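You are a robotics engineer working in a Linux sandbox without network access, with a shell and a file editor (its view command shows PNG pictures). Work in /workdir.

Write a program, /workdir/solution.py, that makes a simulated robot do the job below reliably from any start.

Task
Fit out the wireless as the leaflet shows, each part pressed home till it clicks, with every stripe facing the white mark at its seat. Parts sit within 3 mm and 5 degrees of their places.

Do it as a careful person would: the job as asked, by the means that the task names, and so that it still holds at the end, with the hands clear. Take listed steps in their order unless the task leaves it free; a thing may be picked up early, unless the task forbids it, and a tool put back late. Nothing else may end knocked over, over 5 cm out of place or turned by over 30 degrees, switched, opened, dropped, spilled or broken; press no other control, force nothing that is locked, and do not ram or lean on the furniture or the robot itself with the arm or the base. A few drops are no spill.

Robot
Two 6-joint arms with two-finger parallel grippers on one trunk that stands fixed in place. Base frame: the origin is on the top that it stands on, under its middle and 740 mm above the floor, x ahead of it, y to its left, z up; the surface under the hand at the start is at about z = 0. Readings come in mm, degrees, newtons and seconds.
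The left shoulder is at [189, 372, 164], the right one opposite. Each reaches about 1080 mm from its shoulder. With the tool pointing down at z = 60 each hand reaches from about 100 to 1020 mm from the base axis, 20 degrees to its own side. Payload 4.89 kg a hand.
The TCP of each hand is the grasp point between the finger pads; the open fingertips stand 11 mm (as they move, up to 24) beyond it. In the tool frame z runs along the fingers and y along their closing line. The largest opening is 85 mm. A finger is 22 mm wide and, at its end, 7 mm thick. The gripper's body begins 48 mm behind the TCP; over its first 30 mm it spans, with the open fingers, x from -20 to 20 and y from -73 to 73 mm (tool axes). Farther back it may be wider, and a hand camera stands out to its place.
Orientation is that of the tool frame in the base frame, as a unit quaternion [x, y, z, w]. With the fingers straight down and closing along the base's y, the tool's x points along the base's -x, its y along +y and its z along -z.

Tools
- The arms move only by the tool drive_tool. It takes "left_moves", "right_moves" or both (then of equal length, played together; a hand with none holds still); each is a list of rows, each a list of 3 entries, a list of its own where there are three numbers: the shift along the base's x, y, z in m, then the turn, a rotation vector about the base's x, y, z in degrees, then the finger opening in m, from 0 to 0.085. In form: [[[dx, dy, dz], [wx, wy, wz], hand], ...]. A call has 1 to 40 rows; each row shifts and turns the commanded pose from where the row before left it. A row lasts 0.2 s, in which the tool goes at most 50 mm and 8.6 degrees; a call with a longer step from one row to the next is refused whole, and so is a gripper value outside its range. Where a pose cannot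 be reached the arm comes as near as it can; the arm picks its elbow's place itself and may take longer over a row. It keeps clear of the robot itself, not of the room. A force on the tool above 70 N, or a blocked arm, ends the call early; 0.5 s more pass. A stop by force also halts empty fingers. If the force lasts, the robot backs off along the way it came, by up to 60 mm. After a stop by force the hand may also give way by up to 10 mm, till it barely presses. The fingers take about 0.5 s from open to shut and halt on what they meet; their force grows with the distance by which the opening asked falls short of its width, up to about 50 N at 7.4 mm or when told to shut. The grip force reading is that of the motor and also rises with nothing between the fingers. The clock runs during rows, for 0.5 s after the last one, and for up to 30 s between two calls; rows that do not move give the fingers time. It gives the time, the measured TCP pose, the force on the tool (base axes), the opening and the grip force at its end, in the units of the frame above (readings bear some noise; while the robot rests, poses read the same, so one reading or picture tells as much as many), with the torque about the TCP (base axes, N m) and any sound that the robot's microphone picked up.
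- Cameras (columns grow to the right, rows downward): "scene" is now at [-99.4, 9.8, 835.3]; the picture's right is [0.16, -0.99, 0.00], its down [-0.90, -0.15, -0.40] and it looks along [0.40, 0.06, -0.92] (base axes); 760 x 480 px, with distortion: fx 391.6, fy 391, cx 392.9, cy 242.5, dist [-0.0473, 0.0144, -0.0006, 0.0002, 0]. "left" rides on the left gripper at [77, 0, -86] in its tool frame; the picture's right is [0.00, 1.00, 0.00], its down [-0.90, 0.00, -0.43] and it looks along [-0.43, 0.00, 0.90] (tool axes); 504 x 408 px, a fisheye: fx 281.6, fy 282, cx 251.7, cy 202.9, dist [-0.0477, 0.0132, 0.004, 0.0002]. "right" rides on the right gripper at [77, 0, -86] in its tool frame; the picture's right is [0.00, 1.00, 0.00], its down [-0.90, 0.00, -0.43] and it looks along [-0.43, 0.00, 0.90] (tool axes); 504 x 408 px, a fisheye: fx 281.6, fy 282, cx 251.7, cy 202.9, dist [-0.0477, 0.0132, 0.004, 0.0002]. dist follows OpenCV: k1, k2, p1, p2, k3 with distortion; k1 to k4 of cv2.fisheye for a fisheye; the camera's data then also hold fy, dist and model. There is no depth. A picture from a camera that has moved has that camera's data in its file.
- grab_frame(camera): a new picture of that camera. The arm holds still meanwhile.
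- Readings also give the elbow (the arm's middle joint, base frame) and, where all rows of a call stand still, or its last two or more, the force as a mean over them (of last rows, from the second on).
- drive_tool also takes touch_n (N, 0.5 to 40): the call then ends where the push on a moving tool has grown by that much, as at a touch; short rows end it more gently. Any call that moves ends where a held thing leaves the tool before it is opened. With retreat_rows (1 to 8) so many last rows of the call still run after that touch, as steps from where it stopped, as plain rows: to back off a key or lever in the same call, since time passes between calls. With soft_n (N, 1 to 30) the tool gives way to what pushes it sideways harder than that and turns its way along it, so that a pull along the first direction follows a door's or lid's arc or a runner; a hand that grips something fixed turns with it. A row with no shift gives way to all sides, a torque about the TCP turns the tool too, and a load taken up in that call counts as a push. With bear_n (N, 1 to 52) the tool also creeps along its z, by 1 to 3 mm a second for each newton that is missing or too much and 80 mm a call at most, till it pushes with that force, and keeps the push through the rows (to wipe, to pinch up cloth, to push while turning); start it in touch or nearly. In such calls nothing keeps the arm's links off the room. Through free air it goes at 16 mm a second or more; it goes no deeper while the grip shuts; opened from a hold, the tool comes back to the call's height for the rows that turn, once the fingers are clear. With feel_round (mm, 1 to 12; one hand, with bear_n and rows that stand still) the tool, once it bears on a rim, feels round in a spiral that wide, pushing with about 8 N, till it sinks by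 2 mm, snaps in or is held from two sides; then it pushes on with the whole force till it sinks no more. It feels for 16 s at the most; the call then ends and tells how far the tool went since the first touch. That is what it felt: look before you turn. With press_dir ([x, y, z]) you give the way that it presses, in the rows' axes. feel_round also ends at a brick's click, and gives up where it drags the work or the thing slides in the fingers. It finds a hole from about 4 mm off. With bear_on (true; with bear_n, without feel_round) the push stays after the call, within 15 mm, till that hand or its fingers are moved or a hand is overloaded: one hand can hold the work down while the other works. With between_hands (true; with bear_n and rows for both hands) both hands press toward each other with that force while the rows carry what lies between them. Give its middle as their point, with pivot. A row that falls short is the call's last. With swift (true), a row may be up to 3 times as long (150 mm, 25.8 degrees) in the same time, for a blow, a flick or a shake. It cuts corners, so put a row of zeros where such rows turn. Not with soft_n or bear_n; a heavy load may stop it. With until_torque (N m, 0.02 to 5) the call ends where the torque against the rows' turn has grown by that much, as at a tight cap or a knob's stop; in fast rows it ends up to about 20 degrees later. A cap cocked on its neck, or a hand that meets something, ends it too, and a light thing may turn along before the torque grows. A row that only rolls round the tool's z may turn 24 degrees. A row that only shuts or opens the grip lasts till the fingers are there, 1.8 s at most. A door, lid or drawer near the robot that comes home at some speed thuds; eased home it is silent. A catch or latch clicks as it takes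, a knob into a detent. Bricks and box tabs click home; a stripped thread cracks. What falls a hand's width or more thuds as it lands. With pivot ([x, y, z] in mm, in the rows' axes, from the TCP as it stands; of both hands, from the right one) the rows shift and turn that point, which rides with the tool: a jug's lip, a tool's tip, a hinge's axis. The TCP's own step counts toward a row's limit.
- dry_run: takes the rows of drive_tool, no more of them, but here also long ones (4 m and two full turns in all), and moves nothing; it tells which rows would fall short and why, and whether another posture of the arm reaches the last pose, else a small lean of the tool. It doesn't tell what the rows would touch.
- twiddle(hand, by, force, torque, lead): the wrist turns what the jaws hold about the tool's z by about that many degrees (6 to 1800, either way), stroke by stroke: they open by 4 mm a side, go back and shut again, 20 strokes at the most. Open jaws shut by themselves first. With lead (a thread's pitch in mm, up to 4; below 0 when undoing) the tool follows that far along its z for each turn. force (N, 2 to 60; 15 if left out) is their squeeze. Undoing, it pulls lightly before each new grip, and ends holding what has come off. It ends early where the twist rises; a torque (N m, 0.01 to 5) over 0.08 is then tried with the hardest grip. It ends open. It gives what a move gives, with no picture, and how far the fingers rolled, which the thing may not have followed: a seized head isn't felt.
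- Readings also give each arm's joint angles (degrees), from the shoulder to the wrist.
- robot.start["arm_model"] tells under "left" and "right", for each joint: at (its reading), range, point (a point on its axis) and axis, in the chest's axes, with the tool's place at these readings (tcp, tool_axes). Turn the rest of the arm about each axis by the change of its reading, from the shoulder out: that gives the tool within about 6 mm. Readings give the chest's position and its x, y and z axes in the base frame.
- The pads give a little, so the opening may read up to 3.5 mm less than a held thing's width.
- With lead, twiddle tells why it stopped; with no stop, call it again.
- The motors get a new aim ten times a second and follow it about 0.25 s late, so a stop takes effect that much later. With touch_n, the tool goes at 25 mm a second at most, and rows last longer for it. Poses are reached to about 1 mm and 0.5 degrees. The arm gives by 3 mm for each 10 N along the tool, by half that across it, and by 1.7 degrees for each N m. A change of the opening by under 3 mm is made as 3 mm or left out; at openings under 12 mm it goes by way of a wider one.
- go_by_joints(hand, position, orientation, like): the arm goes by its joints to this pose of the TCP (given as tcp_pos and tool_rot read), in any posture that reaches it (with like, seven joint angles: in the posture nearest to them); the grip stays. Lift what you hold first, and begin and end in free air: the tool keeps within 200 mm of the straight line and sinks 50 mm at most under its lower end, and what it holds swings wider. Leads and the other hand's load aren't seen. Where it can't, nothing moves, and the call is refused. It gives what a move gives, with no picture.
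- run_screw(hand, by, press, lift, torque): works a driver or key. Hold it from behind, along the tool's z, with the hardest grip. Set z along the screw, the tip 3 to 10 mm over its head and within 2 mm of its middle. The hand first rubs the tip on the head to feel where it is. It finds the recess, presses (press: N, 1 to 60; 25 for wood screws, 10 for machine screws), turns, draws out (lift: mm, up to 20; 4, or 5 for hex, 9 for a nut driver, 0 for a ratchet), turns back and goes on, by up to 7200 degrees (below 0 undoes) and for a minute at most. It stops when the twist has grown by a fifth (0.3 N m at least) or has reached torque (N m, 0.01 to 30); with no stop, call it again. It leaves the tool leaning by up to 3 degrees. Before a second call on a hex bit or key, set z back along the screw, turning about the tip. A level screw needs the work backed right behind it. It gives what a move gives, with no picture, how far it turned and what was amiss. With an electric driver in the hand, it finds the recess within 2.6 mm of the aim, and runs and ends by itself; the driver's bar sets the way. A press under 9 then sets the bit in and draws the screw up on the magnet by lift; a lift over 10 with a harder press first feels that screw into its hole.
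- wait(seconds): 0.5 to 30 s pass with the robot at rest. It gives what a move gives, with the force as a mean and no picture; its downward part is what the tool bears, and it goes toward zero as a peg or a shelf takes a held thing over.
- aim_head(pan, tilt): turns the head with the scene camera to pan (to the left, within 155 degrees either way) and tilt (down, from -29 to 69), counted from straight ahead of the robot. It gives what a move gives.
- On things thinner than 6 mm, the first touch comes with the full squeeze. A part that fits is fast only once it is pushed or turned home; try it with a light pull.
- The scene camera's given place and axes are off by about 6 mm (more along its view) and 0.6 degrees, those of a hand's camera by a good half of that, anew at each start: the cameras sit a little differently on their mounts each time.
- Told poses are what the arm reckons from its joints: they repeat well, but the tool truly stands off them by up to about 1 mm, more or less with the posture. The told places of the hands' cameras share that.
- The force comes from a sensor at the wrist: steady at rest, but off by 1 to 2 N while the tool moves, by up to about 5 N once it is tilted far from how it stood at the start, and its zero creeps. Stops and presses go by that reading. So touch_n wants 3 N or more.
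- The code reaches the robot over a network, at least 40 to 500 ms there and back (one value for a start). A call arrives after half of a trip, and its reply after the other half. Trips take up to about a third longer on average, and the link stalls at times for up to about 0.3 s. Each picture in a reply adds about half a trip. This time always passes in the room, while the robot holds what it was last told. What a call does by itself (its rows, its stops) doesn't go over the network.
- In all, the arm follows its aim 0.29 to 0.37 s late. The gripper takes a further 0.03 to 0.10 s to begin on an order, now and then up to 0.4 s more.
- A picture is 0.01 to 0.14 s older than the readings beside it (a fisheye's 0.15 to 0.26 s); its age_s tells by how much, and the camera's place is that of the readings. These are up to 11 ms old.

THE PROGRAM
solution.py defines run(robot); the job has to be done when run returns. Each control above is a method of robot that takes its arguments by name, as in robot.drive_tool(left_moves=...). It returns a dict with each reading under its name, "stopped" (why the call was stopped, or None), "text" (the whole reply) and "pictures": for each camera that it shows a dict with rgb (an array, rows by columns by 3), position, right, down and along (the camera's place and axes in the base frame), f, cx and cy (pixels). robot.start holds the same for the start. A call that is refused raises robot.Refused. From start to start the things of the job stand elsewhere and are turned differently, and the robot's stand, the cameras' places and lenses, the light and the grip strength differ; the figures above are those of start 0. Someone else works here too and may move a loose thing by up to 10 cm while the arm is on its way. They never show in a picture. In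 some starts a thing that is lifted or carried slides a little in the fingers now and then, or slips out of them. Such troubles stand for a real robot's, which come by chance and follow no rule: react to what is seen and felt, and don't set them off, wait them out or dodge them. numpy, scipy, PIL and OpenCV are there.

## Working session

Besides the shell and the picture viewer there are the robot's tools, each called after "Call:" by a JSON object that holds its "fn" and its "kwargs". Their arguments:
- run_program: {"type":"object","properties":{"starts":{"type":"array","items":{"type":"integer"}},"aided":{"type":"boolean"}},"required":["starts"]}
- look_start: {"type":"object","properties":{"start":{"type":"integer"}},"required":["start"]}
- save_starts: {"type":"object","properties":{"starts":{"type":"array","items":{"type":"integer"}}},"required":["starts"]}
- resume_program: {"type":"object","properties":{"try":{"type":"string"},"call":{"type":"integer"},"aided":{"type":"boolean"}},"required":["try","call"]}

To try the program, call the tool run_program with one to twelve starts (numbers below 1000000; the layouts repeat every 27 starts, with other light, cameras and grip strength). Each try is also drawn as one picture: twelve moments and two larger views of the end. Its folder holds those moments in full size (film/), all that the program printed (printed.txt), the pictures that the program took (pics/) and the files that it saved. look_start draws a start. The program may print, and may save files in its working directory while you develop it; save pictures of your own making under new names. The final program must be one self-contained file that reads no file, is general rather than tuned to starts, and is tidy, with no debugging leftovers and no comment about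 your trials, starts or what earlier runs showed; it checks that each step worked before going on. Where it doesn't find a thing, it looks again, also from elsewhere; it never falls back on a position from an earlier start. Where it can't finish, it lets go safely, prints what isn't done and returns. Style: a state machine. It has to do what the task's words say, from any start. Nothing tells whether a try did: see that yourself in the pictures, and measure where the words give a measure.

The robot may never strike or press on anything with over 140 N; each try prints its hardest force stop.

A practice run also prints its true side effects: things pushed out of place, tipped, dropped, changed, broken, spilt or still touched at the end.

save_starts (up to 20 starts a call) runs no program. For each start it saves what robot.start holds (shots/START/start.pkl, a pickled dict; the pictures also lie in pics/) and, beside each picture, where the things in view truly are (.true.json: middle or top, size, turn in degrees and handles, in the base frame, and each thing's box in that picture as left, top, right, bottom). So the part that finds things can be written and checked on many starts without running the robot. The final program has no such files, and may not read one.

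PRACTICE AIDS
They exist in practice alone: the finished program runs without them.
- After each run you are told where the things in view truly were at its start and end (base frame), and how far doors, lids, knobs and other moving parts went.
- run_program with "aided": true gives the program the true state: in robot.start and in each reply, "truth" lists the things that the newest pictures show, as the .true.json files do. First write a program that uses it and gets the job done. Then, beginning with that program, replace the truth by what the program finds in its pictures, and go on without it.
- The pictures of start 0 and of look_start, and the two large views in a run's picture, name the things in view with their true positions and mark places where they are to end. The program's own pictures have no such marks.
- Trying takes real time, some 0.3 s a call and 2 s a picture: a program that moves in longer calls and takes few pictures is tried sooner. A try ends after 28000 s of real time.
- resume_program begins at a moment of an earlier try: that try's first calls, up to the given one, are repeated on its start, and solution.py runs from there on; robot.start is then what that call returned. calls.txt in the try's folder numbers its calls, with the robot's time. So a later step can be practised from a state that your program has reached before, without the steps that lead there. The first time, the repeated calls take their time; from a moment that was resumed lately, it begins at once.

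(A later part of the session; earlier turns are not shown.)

View /workdir/v/a.png

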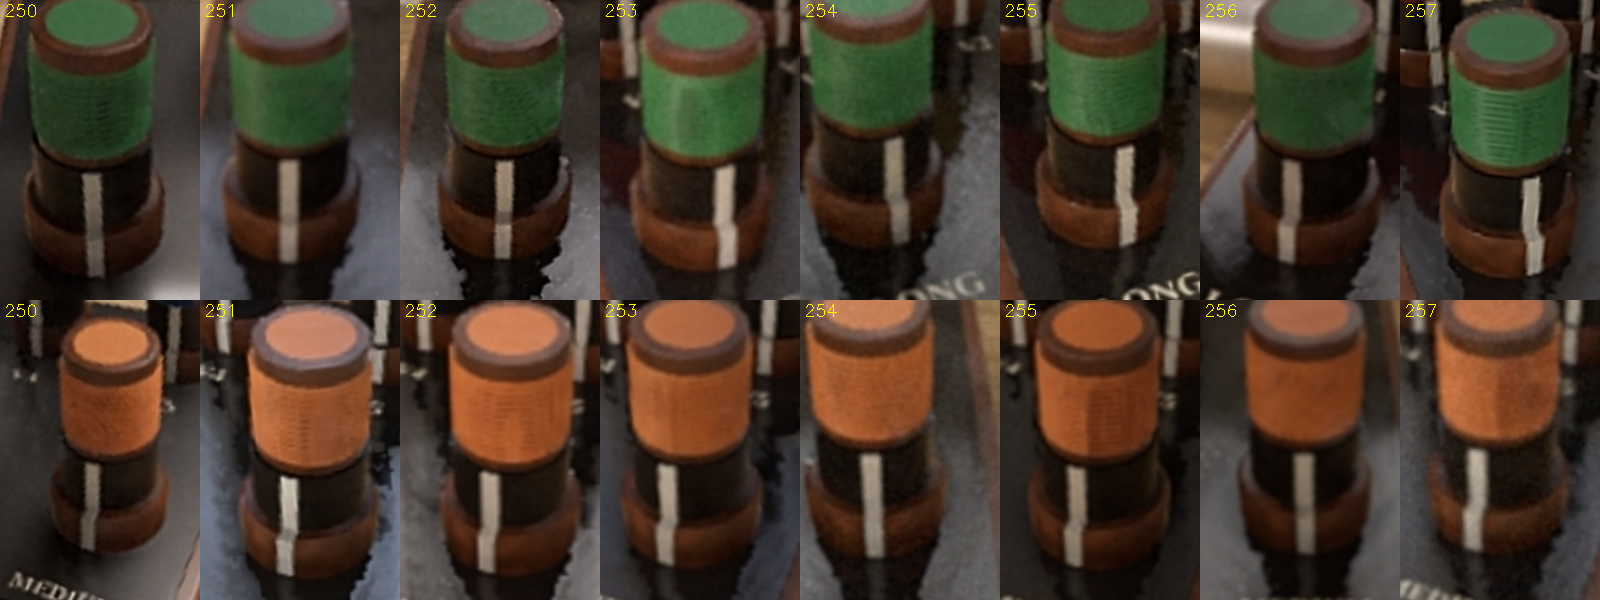

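```bash
cd /workdir && cat dev/coils.py
```

```text
"""coils.py RUN "{start:(x,y,yaw)}" : the coils before their cans went on, from the program's pictures and the true case pose"""
_a=__import__('sys').argv[1:]
exec(open('/workdir/dev/rl.py').read())
import json
cols=[]
for st,(x,y,yaw) in eval(_a[1]).items():
    d=glob.glob(f'/workdir/runs/{_a[0]}_start{st}')[0]; case=upright([x,y,0],yaw); tiles=[]
    for step in STEPS[5:7]:
        k=step.kind; P=case@step.seat; best=None
        for j in sorted(glob.glob(d+'/pics/*t.json')):
            p=json.load(open(j)); eye=np.array(p['position']); e=transform(inverse(P),eye)
            ray=picture_pose(p)[:3,:3]@Camera.CLEAR_SIGHT; miss=min(np.linalg.norm(eye+ray*r-transform(P,Z*35)) for r in (190,230))
            if miss>12 or best: continue
            p['rgb']=np.array(Image.open(j[:-4]+'png').convert('RGB')); v=View(Camera(p,WORLD),p,np.zeros((0,4)))
            f=best_fit(k,[(v,WORLD)],[P@shift([a,0,b]) for a in (0,-4,4) for b in (0,-4,4)],(3,3,3,.5,.5))[1]; best=(miss,v,f,j)
        if best is None: print(st,k.name,'no picture'); tiles.append(np.zeros((300,200,3),np.uint8)); continue
        s,v,f,j=best; print(st,k.name,j[-14:],'off',(inverse(P)@f)[:3,3].round(1),'stripe',round(stripe_off(k,v,f),1))
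        c=v.project(transform(P,Z*25)[None])[0]; up=v.project(transform(P,Z*60)[None])[0]-c
        M=cv2.getRotationMatrix2D(tuple(map(float,c)),float(np.degrees(np.arctan2(up[0],-up[1]))),2.6); M[:,2]+=np.array([100,150])-c
        t=cv2.warpAffine(v.rgb,M,(200,300),flags=cv2.INTER_CUBIC); cv2.putText(t,str(st),(4,16),0,.55,(255,255,0),1); tiles.append(t)
    cols.append(np.vstack(tiles))
Image.fromarray(np.hstack(cols)).save('/workdir/v/a.png')
```

Call:
{"fn": "run_program", "kwargs": {"starts": [258,259,260,261,262,263,264,265]}}

```text
start 258: the program ran to its end; ended at 1237 s after 585 calls; force stops 0; side effects: none; picture: runs/052_start258/film.png
truly, at the start (base frame, mm): wireless case middle [336.0, -165.0, 33.0], turned -90.0 degrees; red valve middle [337.0, 258.0, 15.0], turned -169.0 degrees; gold valve middle [342.0, 134.0, 15.0], turned -14.0 degrees; grey valve middle [117.0, 287.0, 18.0], turned -171.0 degrees; clear valve middle [307.0, -620.0, 19.0], turned 45.0 degrees; blue valve middle [167.0, -518.0, 17.0], turned -95.0 degrees; green coil middle [116.0, 197.0, 15.0], turned 167.0 degrees; screening can middle [444.0, 126.0, 22.0], turned 73.0 degrees; orange coil middle [158.0, -220.0, 15.0], turned 120.0 degrees; screening can middle [510.0, -432.0, 22.0], turned -162.0 degrees; fluted knob middle [449.0, 40.0, 9.0], turned -56.0 degrees; fluted knob middle [428.0, -398.0, 9.0], turned -153.0 degrees; tuning dial middle [508.0, -529.0, 11.0], turned -123.0 degrees; short valve rack middle [265.0, -463.0, 11.0], turned -97.0 degrees; coffer lid middle [646.0, -625.0, 59.0], turned to -0.0 degrees (shut 0.0, open 100.0); wireless leaflet middle [614.0, -160.0, 133.0], turned -95.0 degrees
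truly, at the end (base frame, mm): wireless case middle [335.0, -165.0, 33.0], turned -90.0 degrees; red valve middle [387.0, -45.0, 97.0], turned -91.0 degrees; gold valve middle [387.0, -105.0, 101.0], turned -90.0 degrees; grey valve middle [387.0, -165.0, 104.0], turned -90.0 degrees; clear valve middle [387.0, -225.0, 107.0], turned -91.0 degrees; blue valve middle [387.0, -285.0, 102.0], turned -91.0 degrees; screening can middle [295.0, -45.0, 88.0], turned -121.0 degrees; screening can middle [295.0, -285.0, 88.0], turned 0.0 degrees; fluted knob middle [290.0, -105.0, 63.0], turned -75.0 degrees; fluted knob middle [290.0, -225.0, 63.0], turned -130.0 degrees; tuning dial middle [295.0, -165.0, 65.0], turned -90.0 degrees; wireless leaflet middle [614.0, -160.0, 133.0], turned -95.0 degrees; long valve rack middle [177.0, 138.0, 11.0], turned -84.0 degrees; short valve rack middle [265.0, -463.0, 11.0], turned -97.0 degrees
truly, parts that move: coffer lid turns from 0 (shut) to 100 (open) degrees: -0 at the start, -0 to -0 on the way, -0 at the end

start 259: the program ran to its end; ended at 1658 s after 698 calls; force stops 0; side effects: none; picture: runs/052_start259/film.png
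truly, at the start (base frame, mm): wireless case middle [286.0, -115.0, 33.0], turned -90.0 degrees; red valve middle [277.0, 369.0, 15.0], turned 100.0 degrees; gold valve middle [149.0, 60.0, 15.0], turned -75.0 degrees; grey valve middle [11.0, 194.0, 18.0], turned 156.0 degrees; clear valve middle [452.0, -514.0, 19.0], turned 113.0 degrees; blue valve middle [256.0, -585.0, 17.0], turned -104.0 degrees; green coil middle [437.0, -36.0, 15.0], turned 60.0 degrees; screening can middle [50.0, 266.0, 22.0], turned -13.0 degrees; orange coil middle [331.0, -445.0, 15.0], turned 113.0 degrees; screening can middle [405.0, -339.0, 22.0], turned 52.0 degrees; fluted knob middle [393.0, 223.0, 9.0], turned -15.0 degrees; fluted knob middle [348.0, -630.0, 9.0], turned 148.0 degrees; tuning dial middle [58.0, -177.0, 11.0], turned -126.0 degrees; wireless leaflet middle [575.0, -115.0, 133.0], turned -90.0 degrees; coffer lid middle [595.0, -575.0, 59.0], turned to -0.0 degrees (shut 0.0, open 100.0); spares coffer middle [596.0, -575.0, 28.0], turned -84.0 degrees
truly, at the end (base frame, mm): wireless case middle [286.0, -115.0, 33.0], turned -90.0 degrees; red valve middle [338.0, 5.0, 97.0], turned -90.0 degrees; gold valve middle [338.0, -55.0, 101.0], turned -89.0 degrees; grey valve middle [338.0, -115.0, 104.0], turned -89.0 degrees; clear valve middle [338.0, -175.0, 107.0], turned -90.0 degrees; blue valve middle [338.0, -235.0, 102.0], turned -89.0 degrees; screening can middle [246.0, 5.0, 88.0], turned -10.0 degrees; screening can middle [246.0, -235.0, 88.0], turned 160.0 degrees; fluted knob middle [241.0, -55.0, 63.0], turned -22.0 degrees; fluted knob middle [241.0, -175.0, 63.0], turned -152.0 degrees; tuning dial middle [246.0, -115.0, 65.0], turned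 -89.0 degrees; wireless leaflet middle [575.0, -115.0, 133.0], turned -90.0 degrees; long valve rack middle [216.0, 200.0, 11.0], turned -90.0 degrees
truly, parts that move: coffer lid turns from 0 (shut) to 100 (open) degrees: -0 at the start, -0 to -0 on the way, -0 at the end
grasp: the fingers missed the green coil
grasp: a finger met something beside the green coil
grasp: a finger met something beside the green coil
grasp: no grip on the green coil

start 260: the program ran to its end; ended at 1344 s after 591 calls; force stops 0; side effects: none; picture: runs/052_start260/film.png
truly, at the start (base frame, mm): wireless case middle [336.0, -65.0, 33.0], turned -90.0 degrees; red valve middle [130.0, 17.0, 15.0], turned -104.0 degrees; gold valve middle [491.0, 95.0, 15.0], turned 36.0 degrees; grey valve middle [442.0, 281.0, 18.0], turned -84.0 degrees; clear valve middle [467.0, -489.0, 19.0], turned -105.0 degrees; blue valve middle [498.0, -56.0, 17.0], turned 21.0 degrees; green coil middle [141.0, -48.0, 16.0], turned 25.0 degrees; screening can middle [133.0, 156.0, 22.0], turned -118.0 degrees; orange coil middle [504.0, -368.0, 15.0], turned 162.0 degrees; screening can middle [377.0, -295.0, 22.0], turned 31.0 degrees; fluted knob middle [398.0, 181.0, 9.0], turned -97.0 degrees; fluted knob middle [213.0, -487.0, 9.0], turned 10.0 degrees; tuning dial middle [106.0, -246.0, 11.0], turned 155.0 degrees; wireless leaflet middle [625.0, -65.0, 133.0], turned -90.0 degrees; coffer lid middle [645.0, -525.0, 59.0], turned to -0.0 degrees (shut 0.0, open 100.0); spares coffer middle [646.0, -525.0, 28.0], turned -84.0 degrees
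truly, at the end (base frame, mm): wireless case middle [336.0, -65.0, 33.0], turned -90.0 degrees; red valve middle [388.0, 55.0, 97.0], turned -90.0 degrees; gold valve middle [388.0, -5.0, 101.0], turned -90.0 degrees; grey valve middle [388.0, -65.0, 104.0], turned -89.0 degrees; clear valve middle [388.0, -125.0, 107.0], turned -90.0 degrees; blue valve middle [388.0, -185.0, 102.0], turned -90.0 degrees; screening can middle [296.0, 55.0, 88.0], turned -51.0 degrees; screening can middle [296.0, -185.0, 88.0], turned 141.0 degrees; fluted knob middle [291.0, -5.0, 63.0], turned -110.0 degrees; fluted knob middle [291.0, -125.0, 63.0], turned -120.0 degrees; tuning dial middle [296.0, -65.0, 65.0], turned -90.0 degrees; wireless leaflet middle [625.0, -65.0, 133.0], turned -90.0 degrees; short valve rack middle [266.0, -365.0, 11.0], turned -90.0 degrees
truly, parts that move: coffer lid turns from 0 (shut) to 100 (open) degrees: -0 at the start, -0 to -0 on the way, -0 at the end

start 261: the program ran to its end; ended at 1229 s after 594 calls; force stops 0; side effects: none; picture: runs/052_start261/film.png
truly, at the start (base frame, mm): wireless case middle [261.0, -31.0, 33.0], turned 9.0 degrees; red valve middle [444.0, 117.0, 15.0], turned -138.0 degrees; gold valve middle [414.0, 367.0, 15.0], turned 143.0 degrees; grey valve middle [463.0, 226.0, 18.0], turned 28.0 degrees; clear valve middle [338.0, -197.0, 19.0], turned 28.0 degrees; blue valve middle [477.0, -472.0, 17.0], turned -169.0 degrees; green coil middle [115.0, 151.0, 15.0], turned 8.0 degrees; screening can middle [376.0, 229.0, 22.0], turned 179.0 degrees; orange coil middle [136.0, -238.0, 15.0], turned -141.0 degrees; screening can middle [456.0, -243.0, 22.0], turned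 -111.0 degrees; fluted knob middle [454.0, 291.0, 9.0], turned -35.0 degrees; fluted knob middle [409.0, -369.0, 9.0], turned -28.0 degrees; tuning dial middle [548.0, -304.0, 11.0], turned 46.0 degrees; wireless leaflet middle [618.0, 38.0, 133.0], turned -94.0 degrees; coffer lid middle [645.0, -475.0, 59.0], turned to -0.0 degrees (shut 0.0, open 100.0); short valve rack middle [266.0, -315.0, 11.0], turned -90.0 degrees
truly, at the end (base frame, mm): wireless case middle [261.0, -31.0, 33.0], turned 10.0 degrees; red valve middle [134.0, 0.0, 97.0], turned 10.0 degrees; gold valve middle [193.0, 10.0, 101.0], turned 10.0 degrees; grey valve middle [252.0, 20.0, 104.0], turned 10.0 degrees; clear valve middle [311.0, 30.0, 107.0], turned 10.0 degrees; blue valve middle [370.0, 40.0, 102.0], turned 9.0 degrees; screening can middle [386.0, -51.0, 88.0], turned -110.0 degrees; screening can middle [149.0, -91.0, 88.0], turned 80.0 degrees; fluted knob middle [327.0, -66.0, 63.0], turned -83.0 degrees; fluted knob middle [209.0, -86.0, 63.0], turned 95.0 degrees; tuning dial middle [267.0, -71.0, 65.0], turned 11.0 degrees; wireless leaflet middle [618.0, 38.0, 133.0], turned -94.0 degrees
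truly, parts that move: coffer lid turns from 0 (shut) to 100 (open) degrees: -0 at the start, -0 to -0 on the way, -0 at the end
pass_to_top: the can is not plainly seen in the hand

start 262: the program ran to its end; ended at 1342 s after 633 calls; force stops 0; side effects: none; picture: runs/052_start262/film.png
truly, at the start (base frame, mm): wireless case middle [336.0, -65.0, 33.0], turned -90.0 degrees; red valve middle [469.0, 29.0, 15.0], turned -45.0 degrees; gold valve middle [174.0, -95.0, 15.0], turned 141.0 degrees; grey valve middle [188.0, 167.0, 18.0], turned 74.0 degrees; clear valve middle [285.0, -499.0, 19.0], turned 0.0 degrees; blue valve middle [473.0, -158.0, 17.0], turned -147.0 degrees; green coil middle [465.0, 195.0, 15.0], turned 7.0 degrees; screening can middle [359.0, 164.0, 22.0], turned -30.0 degrees; orange coil middle [160.0, -253.0, 15.0], turned -118.0 degrees; screening can middle [474.0, -54.0, 22.0], turned -9.0 degrees; fluted knob middle [407.0, 356.0, 9.0], turned 154.0 degrees; fluted knob middle [102.0, -97.0, 9.0], turned 150.0 degrees; tuning dial middle [446.0, -275.0, 11.0], turned -40.0 degrees; wireless leaflet middle [629.0, -58.0, 133.0], turned -91.0 degrees; short valve rack middle [266.0, -365.0, 11.0], turned -90.0 degrees; coffer lid middle [645.0, -525.0, 59.0], turned to -0.0 degrees (shut 0.0, open 100.0)
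truly, at the end (base frame, mm): wireless case middle [336.0, -65.0, 33.0], turned -90.0 degrees; red valve middle [388.0, 55.0, 97.0], turned -90.0 degrees; gold valve middle [388.0, -5.0, 101.0], turned -90.0 degrees; grey valve middle [388.0, -65.0, 104.0], turned -90.0 degrees; clear valve middle [388.0, -125.0, 107.0], turned -90.0 degrees; blue valve middle [388.0, -185.0, 102.0], turned -90.0 degrees; screening can middle [296.0, 55.0, 88.0], turned -110.0 degrees; screening can middle [296.0, -185.0, 88.0], turned 150.0 degrees; fluted knob middle [291.0, -125.0, 63.0], turned 162.0 degrees; fluted knob middle [291.0, -5.0, 63.0], turned 53.0 degrees; tuning dial middle [296.0, -65.0, 65.0], turned -89.0 degrees; wireless leaflet middle [629.0, -58.0, 133.0], turned -91.0 degrees; short valve rack middle [266.0, -365.0, 11.0], turned -90.0 degrees
truly, parts that move: coffer lid turns from 0 (shut) to 100 (open) degrees: -0 at the start, -0 to -0 on the way, -0 at the end

start 263: the program ran to its end; ended at 1221 s after 604 calls; force stops 0; side effects: none; picture: runs/052_start263/film.png
truly, at the start (base frame, mm): wireless case middle [347.0, -155.0, 33.0], turned -87.0 degrees; red valve middle [160.0, 272.0, 15.0], turned -72.0 degrees; gold valve middle [173.0, -35.0, 15.0], turned -125.0 degrees; grey valve middle [182.0, 144.0, 18.0], turned 143.0 degrees; clear valve middle [382.0, -553.0, 19.0], turned 17.0 degrees; blue valve middle [324.0, -378.0, 17.0], turned 19.0 degrees; green coil middle [185.0, -226.0, 15.0], turned -150.0 degrees; screening can middle [205.0, 321.0, 22.0], turned -40.0 degrees; orange coil middle [499.0, -458.0, 15.0], turned -38.0 degrees; screening can middle [419.0, -453.0, 22.0], turned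 65.0 degrees; fluted knob middle [176.0, 65.0, 9.0], turned -110.0 degrees; fluted knob middle [212.0, -622.0, 9.0], turned 128.0 degrees; tuning dial middle [416.0, -375.0, 11.0], turned -177.0 degrees; wireless leaflet middle [579.0, -128.0, 133.0], turned -86.0 degrees; coffer lid middle [646.0, -625.0, 59.0], turned to -0.0 degrees (shut 0.0, open 100.0); spares coffer middle [646.0, -625.0, 28.0], turned -84.0 degrees
truly, at the end (base frame, mm): wireless case middle [346.0, -156.0, 33.0], turned -87.0 degrees; red valve middle [391.0, -33.0, 97.0], turned -86.0 degrees; gold valve middle [395.0, -93.0, 101.0], turned -86.0 degrees; grey valve middle [398.0, -153.0, 104.0], turned -87.0 degrees; clear valve middle [402.0, -213.0, 107.0], turned -86.0 degrees; blue valve middle [405.0, -273.0, 102.0], turned -86.0 degrees; screening can middle [299.0, -38.0, 88.0], turned -6.0 degrees; screening can middle [313.0, -278.0, 88.0], turned -7.0 degrees; fluted knob middle [298.0, -98.0, 63.0], turned -148.0 degrees; fluted knob middle [305.0, -218.0, 63.0], turned 70.0 degrees; tuning dial middle [306.0, -158.0, 65.0], turned -86.0 degrees; wireless leaflet middle [579.0, -128.0, 133.0], turned -86.0 degrees; short valve rack middle [266.0, -465.0, 11.0], turned -90.0 degrees
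truly, parts that move: coffer lid turns from 0 (shut) to 100 (open) degrees: -0 at the start, -0 to -0 on the way, -0 at the end
pass_to_top: the orange coil is not plainly seen in the hand

start 264: the program ran to its end; ended at 1281 s after 594 calls; force stops 0; side effects: none; picture: runs/052_start264/film.png
truly, at the start (base frame, mm): wireless case middle [346.0, -28.0, 33.0], turned 88.0 degrees; red valve middle [330.0, 407.0, 15.0], turned 11.0 degrees; gold valve middle [441.0, 238.0, 15.0], turned -98.0 degrees; grey valve middle [199.0, 390.0, 18.0], turned -157.0 degrees; clear valve middle [371.0, -285.0, 19.0], turned 173.0 degrees; blue valve middle [190.0, -75.0, 17.0], turned 164.0 degrees; green coil middle [482.0, 111.0, 15.0], turned 170.0 degrees; screening can middle [134.0, 138.0, 22.0], turned 0.0 degrees; orange coil middle [125.0, -183.0, 15.0], turned -119.0 degrees; screening can middle [495.0, -282.0, 22.0], turned 128.0 degrees; fluted knob middle [419.0, 320.0, 9.0], turned 153.0 degrees; fluted knob middle [490.0, -56.0, 9.0], turned -58.0 degrees; tuning dial middle [401.0, -467.0, 11.0], turned -29.0 degrees; coffer lid middle [645.0, -475.0, 59.0], turned to -0.0 degrees (shut 0.0, open 100.0); spares coffer middle [646.0, -475.0, 28.0], turned -84.0 degrees; wireless leaflet middle [630.0, -8.0, 133.0], turned -90.0 degrees
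truly, at the end (base frame, mm): wireless case middle [345.0, -28.0, 33.0], turned 88.0 degrees; red valve middle [290.0, -146.0, 97.0], turned 88.0 degrees; gold valve middle [292.0, -86.0, 101.0], turned 89.0 degrees; grey valve middle [293.0, -26.0, 104.0], turned 88.0 degrees; clear valve middle [295.0, 34.0, 107.0], turned 88.0 degrees; blue valve middle [296.0, 94.0, 102.0], turned 88.0 degrees; screening can middle [388.0, 91.0, 88.0], turned 78.0 degrees; screening can middle [382.0, -149.0, 88.0], turned -61.0 degrees; fluted knob middle [389.0, -89.0, 63.0], turned 110.0 degrees; fluted knob middle [392.0, 31.0, 63.0], turned -74.0 degrees; tuning dial middle [385.0, -29.0, 65.0], turned 89.0 degrees; wireless leaflet middle [630.0, -8.0, 133.0], turned -90.0 degrees; long valve rack middle [266.0, 300.0, 11.0], turned -90.0 degrees
truly, parts that move: coffer lid turns from 0 (shut) to 100 (open) degrees: -0 at the start, -0 to -0 on the way, -0 at the end

start 265: the program ran to its end; ended at 1242 s after 599 calls; force stops 0; side effects: none; picture: runs/052_start265/film.png
truly, at the start (base frame, mm): wireless case middle [316.0, 80.0, 33.0], turned -175.0 degrees; red valve middle [486.0, 280.0, 15.0], turned 43.0 degrees; gold valve middle [247.0, 526.0, 15.0], turned -160.0 degrees; grey valve middle [344.0, 273.0, 18.0], turned -6.0 degrees; clear valve middle [451.0, -179.0, 19.0], turned 147.0 degrees; blue valve middle [259.0, -397.0, 17.0], turned -57.0 degrees; green coil middle [428.0, 310.0, 15.0], turned 179.0 degrees; screening can middle [81.0, 156.0, 22.0], turned 123.0 degrees; orange coil middle [374.0, -225.0, 15.0], turned 49.0 degrees; screening can middle [308.0, -87.0, 22.0], turned -146.0 degrees;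 fluted knob middle [355.0, 357.0, 9.0], turned 96.0 degrees; fluted knob middle [369.0, -306.0, 9.0], turned 7.0 degrees; tuning dial middle [493.0, -293.0, 11.0], turned 0.0 degrees; wireless leaflet middle [625.0, 35.0, 133.0], turned -90.0 degrees; coffer lid middle [645.0, -425.0, 59.0], turned to -0.0 degrees (shut 0.0, open 100.0); long valve rack middle [266.0, 350.0, 11.0], turned -90.0 degrees
truly, at the end (base frame, mm): wireless case middle [316.0, 81.0, 33.0], turned -175.0 degrees; red valve middle [440.0, 39.0, 97.0], turned -175.0 degrees; gold valve middle [380.0, 34.0, 101.0], turned -175.0 degrees; grey valve middle [321.0, 29.0, 104.0], turned -175.0 degrees; clear valve middle [261.0, 24.0, 107.0], turned -175.0 degrees; blue valve middle [201.0, 18.0, 102.0], turned -175.0 degrees; screening can middle [193.0, 110.0, 88.0], turned -16.0 degrees; orange coil middle [193.0, 110.0, 84.0], turned -175.0 degrees; screening can middle [432.0, 131.0, 88.0], turned 5.0 degrees; fluted knob middle [372.0, 131.0, 63.0], turned 84.0 degrees; fluted knob middle [252.0, 120.0, 63.0], turned 59.0 degrees; tuning dial middle [313.0, 120.0, 65.0], turned -176.0 degrees; long valve rack middle [266.0, 350.0, 11.0], turned -90.0 degrees; wireless leaflet middle [625.0, 35.0, 133.0], turned -90.0 degrees
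truly, parts that move: coffer lid turns from 0 (shut) to 100 (open) degrees: -0 at the start, -0 to -0 on the way, -0 at the end
```

```bash
cd /workdir; for s in 258 259 260 261 262 263 264 265; do echo == $s; cat runs/052_start$s/printed.txt; done; python3 dev/coils.py 052 "{258:(335,-165,-90),259:(286,-115,-90),260:(336,-65,-90),261:(261,-31,10),262:(336,-65,-90),263:(346,-156,-87),264:(345,-28,88),265:(316,81,-175)}"
```

```text
== 258
== 259
grasp: the fingers missed the green coil
grasp: a finger met something beside the green coil
grasp: a finger met something beside the green coil
grasp: no grip on the green coil
== 260
== 261
pass_to_top: the can is not plainly seen in the hand
== 262
== 263
pass_to_top: the orange coil is not plainly seen in the hand
== 264
== 265
258 green coil 400_right.json off [ 0.  -0.5 -1.9] stripe 1.2
258 orange coil 458_right.json off [-1.3 -0.2 -0.4] stripe 1.7
259 green coil /522_left.json off [-1.5  0.4  2.7] stripe 1.0
259 orange coil /579_left.json off [-1.3  1.2  2.2] stripe 0.6
260 green coil 399_right.json off [ 3.5 -3.3 -4.9] stripe 0.1
260 orange coil /458_left.json off [-1.2 -0.7 -2.1] stripe -0.1
261 green coil 398_right.json off [-3.2  0.2 -1.4] stripe -0.2
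261 orange coil 454_right.json off [-2.2 -2.   0. ] stripe -1.0
262 green coil 394_right.json off [-1.3 -0.   2.7] stripe -0.0
262 orange coil 448_right.json off [-0.7  2.5  1.4] stripe 1.3
263 green coil 396_right.json off [ 3.  -0.1  1.5] stripe 0.3
263 orange coil /463_left.json off [ 2.3  4.  -0.8] stripe 0.4
264 green coil /401_left.json off [-1.7 -4.9 -0.7] stripe -0.0
264 orange coil /457_left.json off [-1.1 -3.  -1.6] stripe 1.2
265 green coil 403_right.json off [ 0.3  1.1 -0.1] stripe -2.1
265 orange coil 459_right.json off [0.  0.2 1. ] stripe -1.1
```

View /workdir/v/a.png

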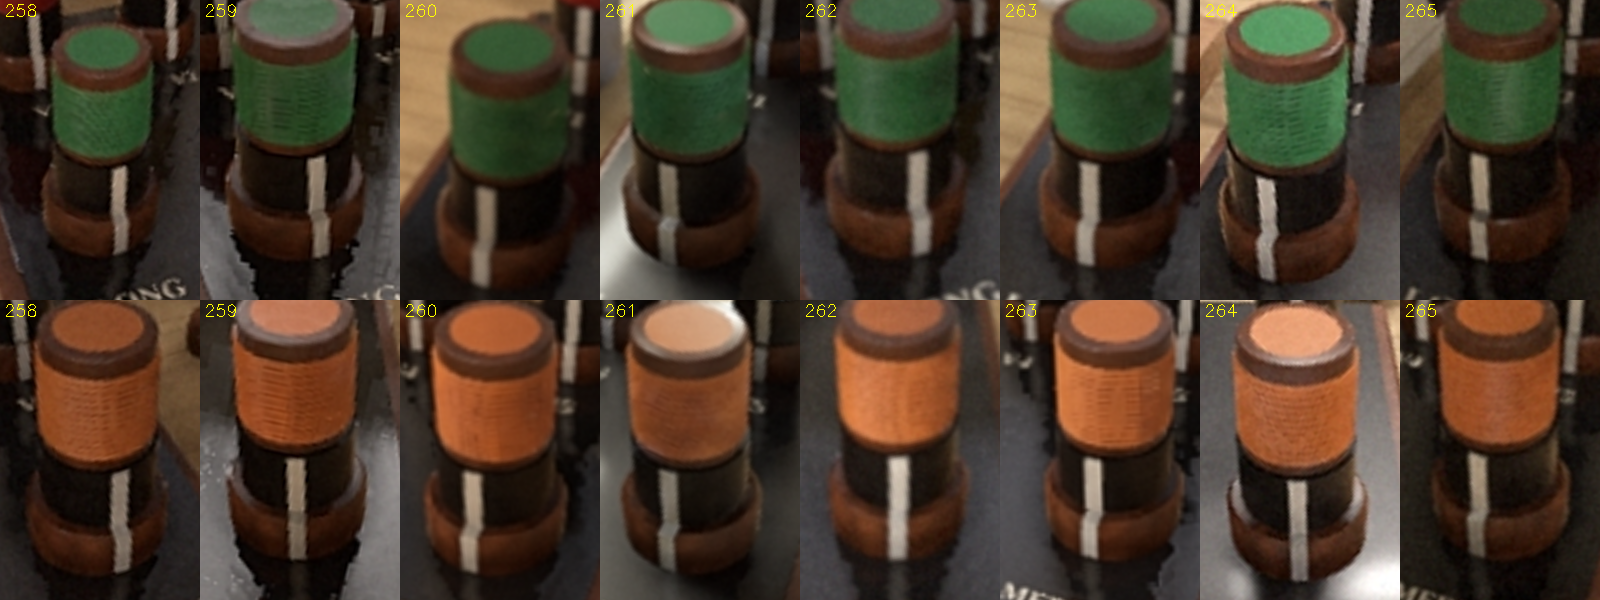

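View /workdir/runs/052_start259/film.png

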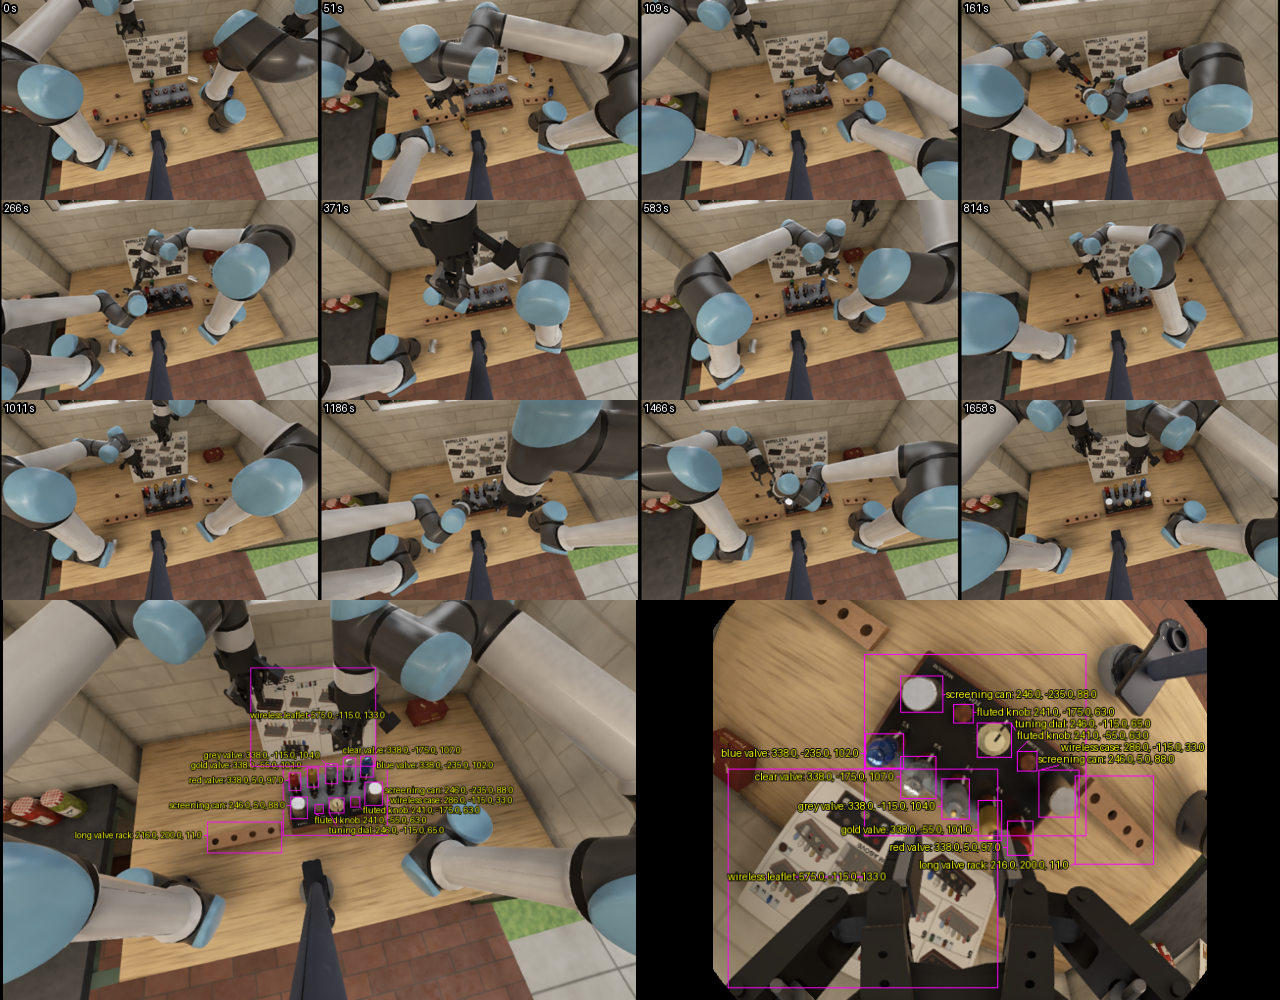

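```bash
cd /workdir && ls runs/052_start259/ && grep -n "" runs/052_start259/calls.txt | sed -n 335,480p | cut -c1-220
```

```text
calls.txt
film
film.png
pics
printed.txt
solution.py
335:335 784.1 s drive_tool
336:336 784.3 s grab_frame
337:337 814.2 s drive_tool
338:338 816.7 s drive_tool
339:339 816.9 s grab_frame
340:340 819.6 s drive_tool
341:341 819.8 s grab_frame
342:342 836.0 s drive_tool
343:343 838.2 s drive_tool
344:344 855.5 s drive_tool
345:345 856.7 s drive_tool
346:346 859.1 s drive_tool
347:347 860.3 s drive_tool
348:348 862.0 s drive_tool
349:349 864.3 s drive_tool
350:350 864.5 s grab_frame
351:351 865.0 s grab_frame
352:352 865.3 s grab_frame
353:353 869.3 s drive_tool
354:354 869.5 s grab_frame
355:355 873.3 s drive_tool
356:356 873.5 s grab_frame
357:357 879.6 s drive_tool
358:358 879.8 s grab_frame
359:359 882.4 s drive_tool
360:360 882.6 s grab_frame
361:361 885.0 s drive_tool
362:362 885.1 s grab_frame
363:363 889.3 s drive_tool
364:364 889.5 s grab_frame
365:365 892.7 s drive_tool
366:366 892.9 s grab_frame
367:367 897.8 s drive_tool
368:368 898.0 s grab_frame
369:369 905.8 s drive_tool
370:370 906.0 s grab_frame
371:371 908.5 s drive_tool
372:372 908.7 s grab_frame
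373:373 920.8 s drive_tool
374:374 921.0 s grab_frame
375:375 925.2 s drive_tool
376:376 925.4 s grab_frame
377:377 928.3 s drive_tool
378:378 930.9 s drive_tool
379:379 931.1 s grab_frame
380:380 948.9 s drive_tool
381:381 952.3 s drive_tool
382:382 959.0 s drive_tool
383:383 959.2 s grab_frame
384:384 984.4 s drive_tool
385:385 987.0 s drive_tool
386:386 987.1 s grab_frame
387:387 990.0 s drive_tool
388:388 990.2 s grab_frame
389:389 995.8 s drive_tool
390:390 996.0 s grab_frame
391:391 998.3 s drive_tool
392:392 1003.6 s drive_tool
393:393 1003.7 s grab_frame
394:394 1008.2 s drive_tool
395:395 1010.8 s drive_tool
396:396 1011.0 s grab_frame
397:397 1014.7 s drive_tool
398:398 1014.9 s grab_frame
399:399 1017.7 s drive_tool
400:400 1020.3 s drive_tool
401:401 1020.5 s grab_frame
402:402 1046.7 s drive_tool
403:403 1047.9 s drive_tool
404:404 1048.1 s grab_frame
405:405 1056.7 s drive_tool
406:406 1057.9 s drive_tool
407:407 1061.0 s drive_tool
408:408 1062.6 s drive_tool
409:409 1064.5 s drive_tool
410:410 1064.7 s grab_frame
411:411 1068.0 s drive_tool
412:412 1071.1 s drive_tool
413:413 1075.0 s drive_tool
414:414 1076.8 s drive_tool
415:415 1078.4 s drive_tool
416:416 1080.3 s drive_tool
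417:417 1082.0 s drive_tool
418:418 1082.2 s grab_frame
419:419 1084.3 s drive_tool
420:420 1085.6 s drive_tool
421:421 1088.6 s drive_tool
422:422 1090.5 s drive_tool
423:423 1092.3 s drive_tool
424:424 1092.6 s grab_frame
425:425 1094.7 s drive_tool
426:426 1100.0 s drive_tool
427:427 1103.6 s drive_tool
428:428 1103.9 s grab_frame
429:429 1104.2 s grab_frame
430:430 1105.6 s drive_tool
431:431 1108.9 s drive_tool
432:432 1110.6 s drive_tool
433:433 1112.2 s drive_tool
434:434 1113.7 s drive_tool
435:435 1118.4 s drive_tool
436:436 1120.3 s drive_tool
437:437 1120.5 s grab_frame
438:438 1123.4 s drive_tool
439:439 1123.6 s grab_frame
440:440 1126.8 s drive_tool
441:441 1127.0 s grab_frame
442:442 1131.4 s drive_tool
443:443 1131.6 s grab_frame
444:444 1135.8 s drive_tool
445:445 1138.6 s drive_tool
446:446 1138.8 s grab_frame
447:447 1145.0 s drive_tool
448:448 1146.0 s drive_tool
449:449 1146.2 s grab_frame
450:450 1147.8 s drive_tool
451:451 1150.0 s drive_tool
452:452 1151.4 s drive_tool
453:453 1153.0 s drive_tool
454:454 1157.7 s drive_tool
455:455 1160.5 s drive_tool
456:456 1165.3 s drive_tool
457:457 1167.7 s drive_tool
458:458 1169.2 s drive_tool
459:459 1170.6 s drive_tool
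460:460 1172.0 s drive_tool
461:461 1173.5 s drive_tool
462:462 1175.0 s drive_tool
463:463 1177.1 s drive_tool
464:464 1178.5 s drive_tool
465:465 1180.7 s drive_tool
466:466 1186.0 s drive_tool
467:467 1186.2 s grab_frame
468:468 1189.7 s drive_tool
469:469 1192.6 s drive_tool
470:470 1192.7 s grab_frame
471:471 1197.2 s drive_tool
472:472 1197.4 s grab_frame
473:473 1199.8 s drive_tool
474:474 1201.0 s drive_tool
475:475 1204.0 s drive_tool
476:476 1205.7 s drive_tool
477:477 1207.5 s drive_tool
478:478 1207.7 s grab_frame
479:479 1209.9 s drive_tool
480:480 1214.6 s drive_tool
```

```bash
cd /workdir && ls src && wc -l src/* && cat mont.py && grep -n "def grasp" -A75 solution.py
```

```text
a_base.py
c_arm.py
d_camera.py
e_motion.py
f_sight.py
g_case.py
h_parts.py
i_bench.py
ia_fallen.py
j_grips.py
k_lookout.py
l_hands.py
m_job.py
   113 src/a_base.py
   200 src/c_arm.py
   130 src/d_camera.py
   379 src/e_motion.py
   114 src/f_sight.py
   100 src/g_case.py
   345 src/h_parts.py
   245 src/i_bench.py
    61 src/ia_fallen.py
   225 src/j_grips.py
   158 src/k_lookout.py
   225 src/l_hands.py
   593 src/m_job.py
  2888 total
import sys,glob
from PIL import Image, ImageDraw
def mont(files,out,cols=3,scale=1.0,rot=True,crop=None):
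    ims=[]
    for f in files:
        im=Image.open(f).convert('RGB')
        if rot and 'scene' not in f: im=im.rotate(180)
        if crop: im=im.crop(crop)
        if scale!=1: im=im.resize((int(im.width*scale),int(im.height*scale)),Image.LANCZOS)
        ImageDraw.Draw(im).text((3,3),f.split('/')[-1][:-4],fill=(0,255,0))
        ims.append(im)
    w=max(i.width for i in ims);h=max(i.height for i in ims)
    W=Image.new('RGB',(w*min(cols,len(ims)),h*((len(ims)+cols-1)//cols)))
    for i,im in enumerate(ims): W.paste(im,((i%cols)*w,(i//cols)*h))
    W.save(out)
if __name__=='__main__':
    mont(sys.argv[4:],sys.argv[1],int(sys.argv[2]),float(sys.argv[3]))
2515:    def grasp(self):
2516-        body, part, kind = self.body, self.part, self.part.kind
2517-        was_only_moving = self.only_moving
2518-        arm, grip = self.plan_pick()
2519-        goal = part.pose @ grip.tool
2520-        above = goal @ shift(-Z * APPROACH)
2521-        move, rotvec = np.linalg.norm(difference(arm.pose, above), axis=1)
2522-        if arm is not self.arm or move > 45 or rotvec > 35 or self.only_moving > was_only_moving:
2523-            self.moves += 1
2524-            if self.moves > 3:
2525-                self.moves = 0
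2526-                raise Trouble(f"the {kind.name} is seen at another place each time")
2527-            return self.approach
2528-        body.set_opening(arm, grip.opening)
2529-        body.glide(arm, above)
2530-        body.glide(arm, goal @ shift(-Z * 45), rest=1)
2531-        if body.feel(arm, goal, 6) and np.linalg.norm(arm.pose[:3, 3] - goal[:3, 3]) > 3:
2532-            self.miss(arm, goal, f"a finger met something beside the {kind.name}")
2533-        self.hold = take(body, arm, kind, grip, not kind.lies)
2534-        if self.hold is None:
2535-            self.miss(arm, goal, f"the fingers missed the {kind.name}")
2536-        if part.astray and body.feel(arm, goal @ shift(-Z * 20), 7):
2537-            self.hold = None
2538-            let_go(body, arm, 12)
2539-            raise Lost(f"what was taken for the {kind.name} does not come up")
2540-        self.last_seen, part.pose = part.middle, None
2541-        body.glide(arm, above, rest=3)
2542-        if self.look_at_hold() < PLAINLY and kind.lies:
2543-            body.glide(arm, shift(Z * 50) @ above)
2544-            return self.find_in_hand
2545-        return self.carry_on()
2546-
2547-    def miss(self, arm, goal, why):
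2548-        """A grip has failed: it is not tried again, and each third time the part is looked for elsewhere."""
2549-        arm.shunned.append(joint_angles(arm.hand, goal)[0])
2550-        self.misses += 1
2551-        raise Trouble(why) if self.misses % 3 else Lost(why)
2552-
2553-    def carry_on(self):
2554-        """The state that comes next for a part in the hand."""
2555-        hold = self.hold
2556-        if self.only_moving:
2557-            return self.lay_down
2558-        if not hold.kind.lies:
2559-            return self.come_over_seat
2560-        if not hold.from_top:
2561-            return self.pass_to_top
2562-        return self.measure if angle_between(hold.pose[:3, 2], -Z) < 15 else self.pass_back
2563-
2564-    def look_at_hold(self):
2565-        """Has the hand's own camera tell how it holds the part. Returns how plainly it shows."""
2566-        hold, view = self.hold, self.body.look(self.hold.arm)
2567-        if hold.kind.lies:
2568-            return hold.refit([view], (1, 1, 4, 3, 3), np.outer([-12, 12, -24, 24], Z))
2569-        score = hold.refit([view], (1.5, 1.5, 0.7, 0.5, 0.5), np.outer([-6, 6], hold.pose[0, :3]))
2570-        if hold.kind is DIAL:
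2571-            hold.pose = inverse(hold.arm.pose) @ dial_turned(view, hold.place)[0]
2572-        return score
2573-
2574-    def find_in_hand(self):
2575-        axis = self.hold.pose[:3, 2]
2576-        find_in_hand(self.body, self.hold)
2577-        self.has_swung |= angle_between(self.hold.pose[:3, 2], axis) > 20
2578-        return self.carry_on()
2579-
2580-    # -- from hand to hand
2581-
2582-    def pass_part(self, grips, to_top):
2583-        giver = self.hold.arm
2584-        self.hold = pass_on(self.body, self.hold, grips, to_top)
2585-        self.body.glide(giver, giver.pose @ shift(-Z * APPROACH), rest=1)
2586-
2587-    def pass_to_top(self):
2588-        """The other hand takes the part by its top; if the stripe is known, so that it can seat it."""
2589-        hold, taker = self.hold, self.hold.arm.other
2590-        side = bearing(inverse(hold.pose)[:3, 2])
```

```bash
cd /workdir && P=runs/052_start259/pics; ls $P | grep png | sed -n '1,400p' | awk -F_ '$1>=335 && $1<=450' | tr '\n' ' '; python3 mont.py v/a.png 4 0.8 $(ls $P/*.png | awk -F'[/_]' '$5>=336 && $5<=404' | head -28)
```

```text
335_left.png 354_left.png 357_left.png 369_right.png 371_right.png 383_right.png 387_right.png 389_right.png 399_right.png 400_left.png 401_right.png 403_right.png 405_right.png 407_left.png 409_left.png 411_right.png 413_left.png 415_right.png 417_left.png 420_right.png 422_right.png 424_left.png 426_left.png 429_right.png 434_left.png 437_left.png 439_left.png 441_right.png 444_right.png 448_left.png 450_left.png 
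```

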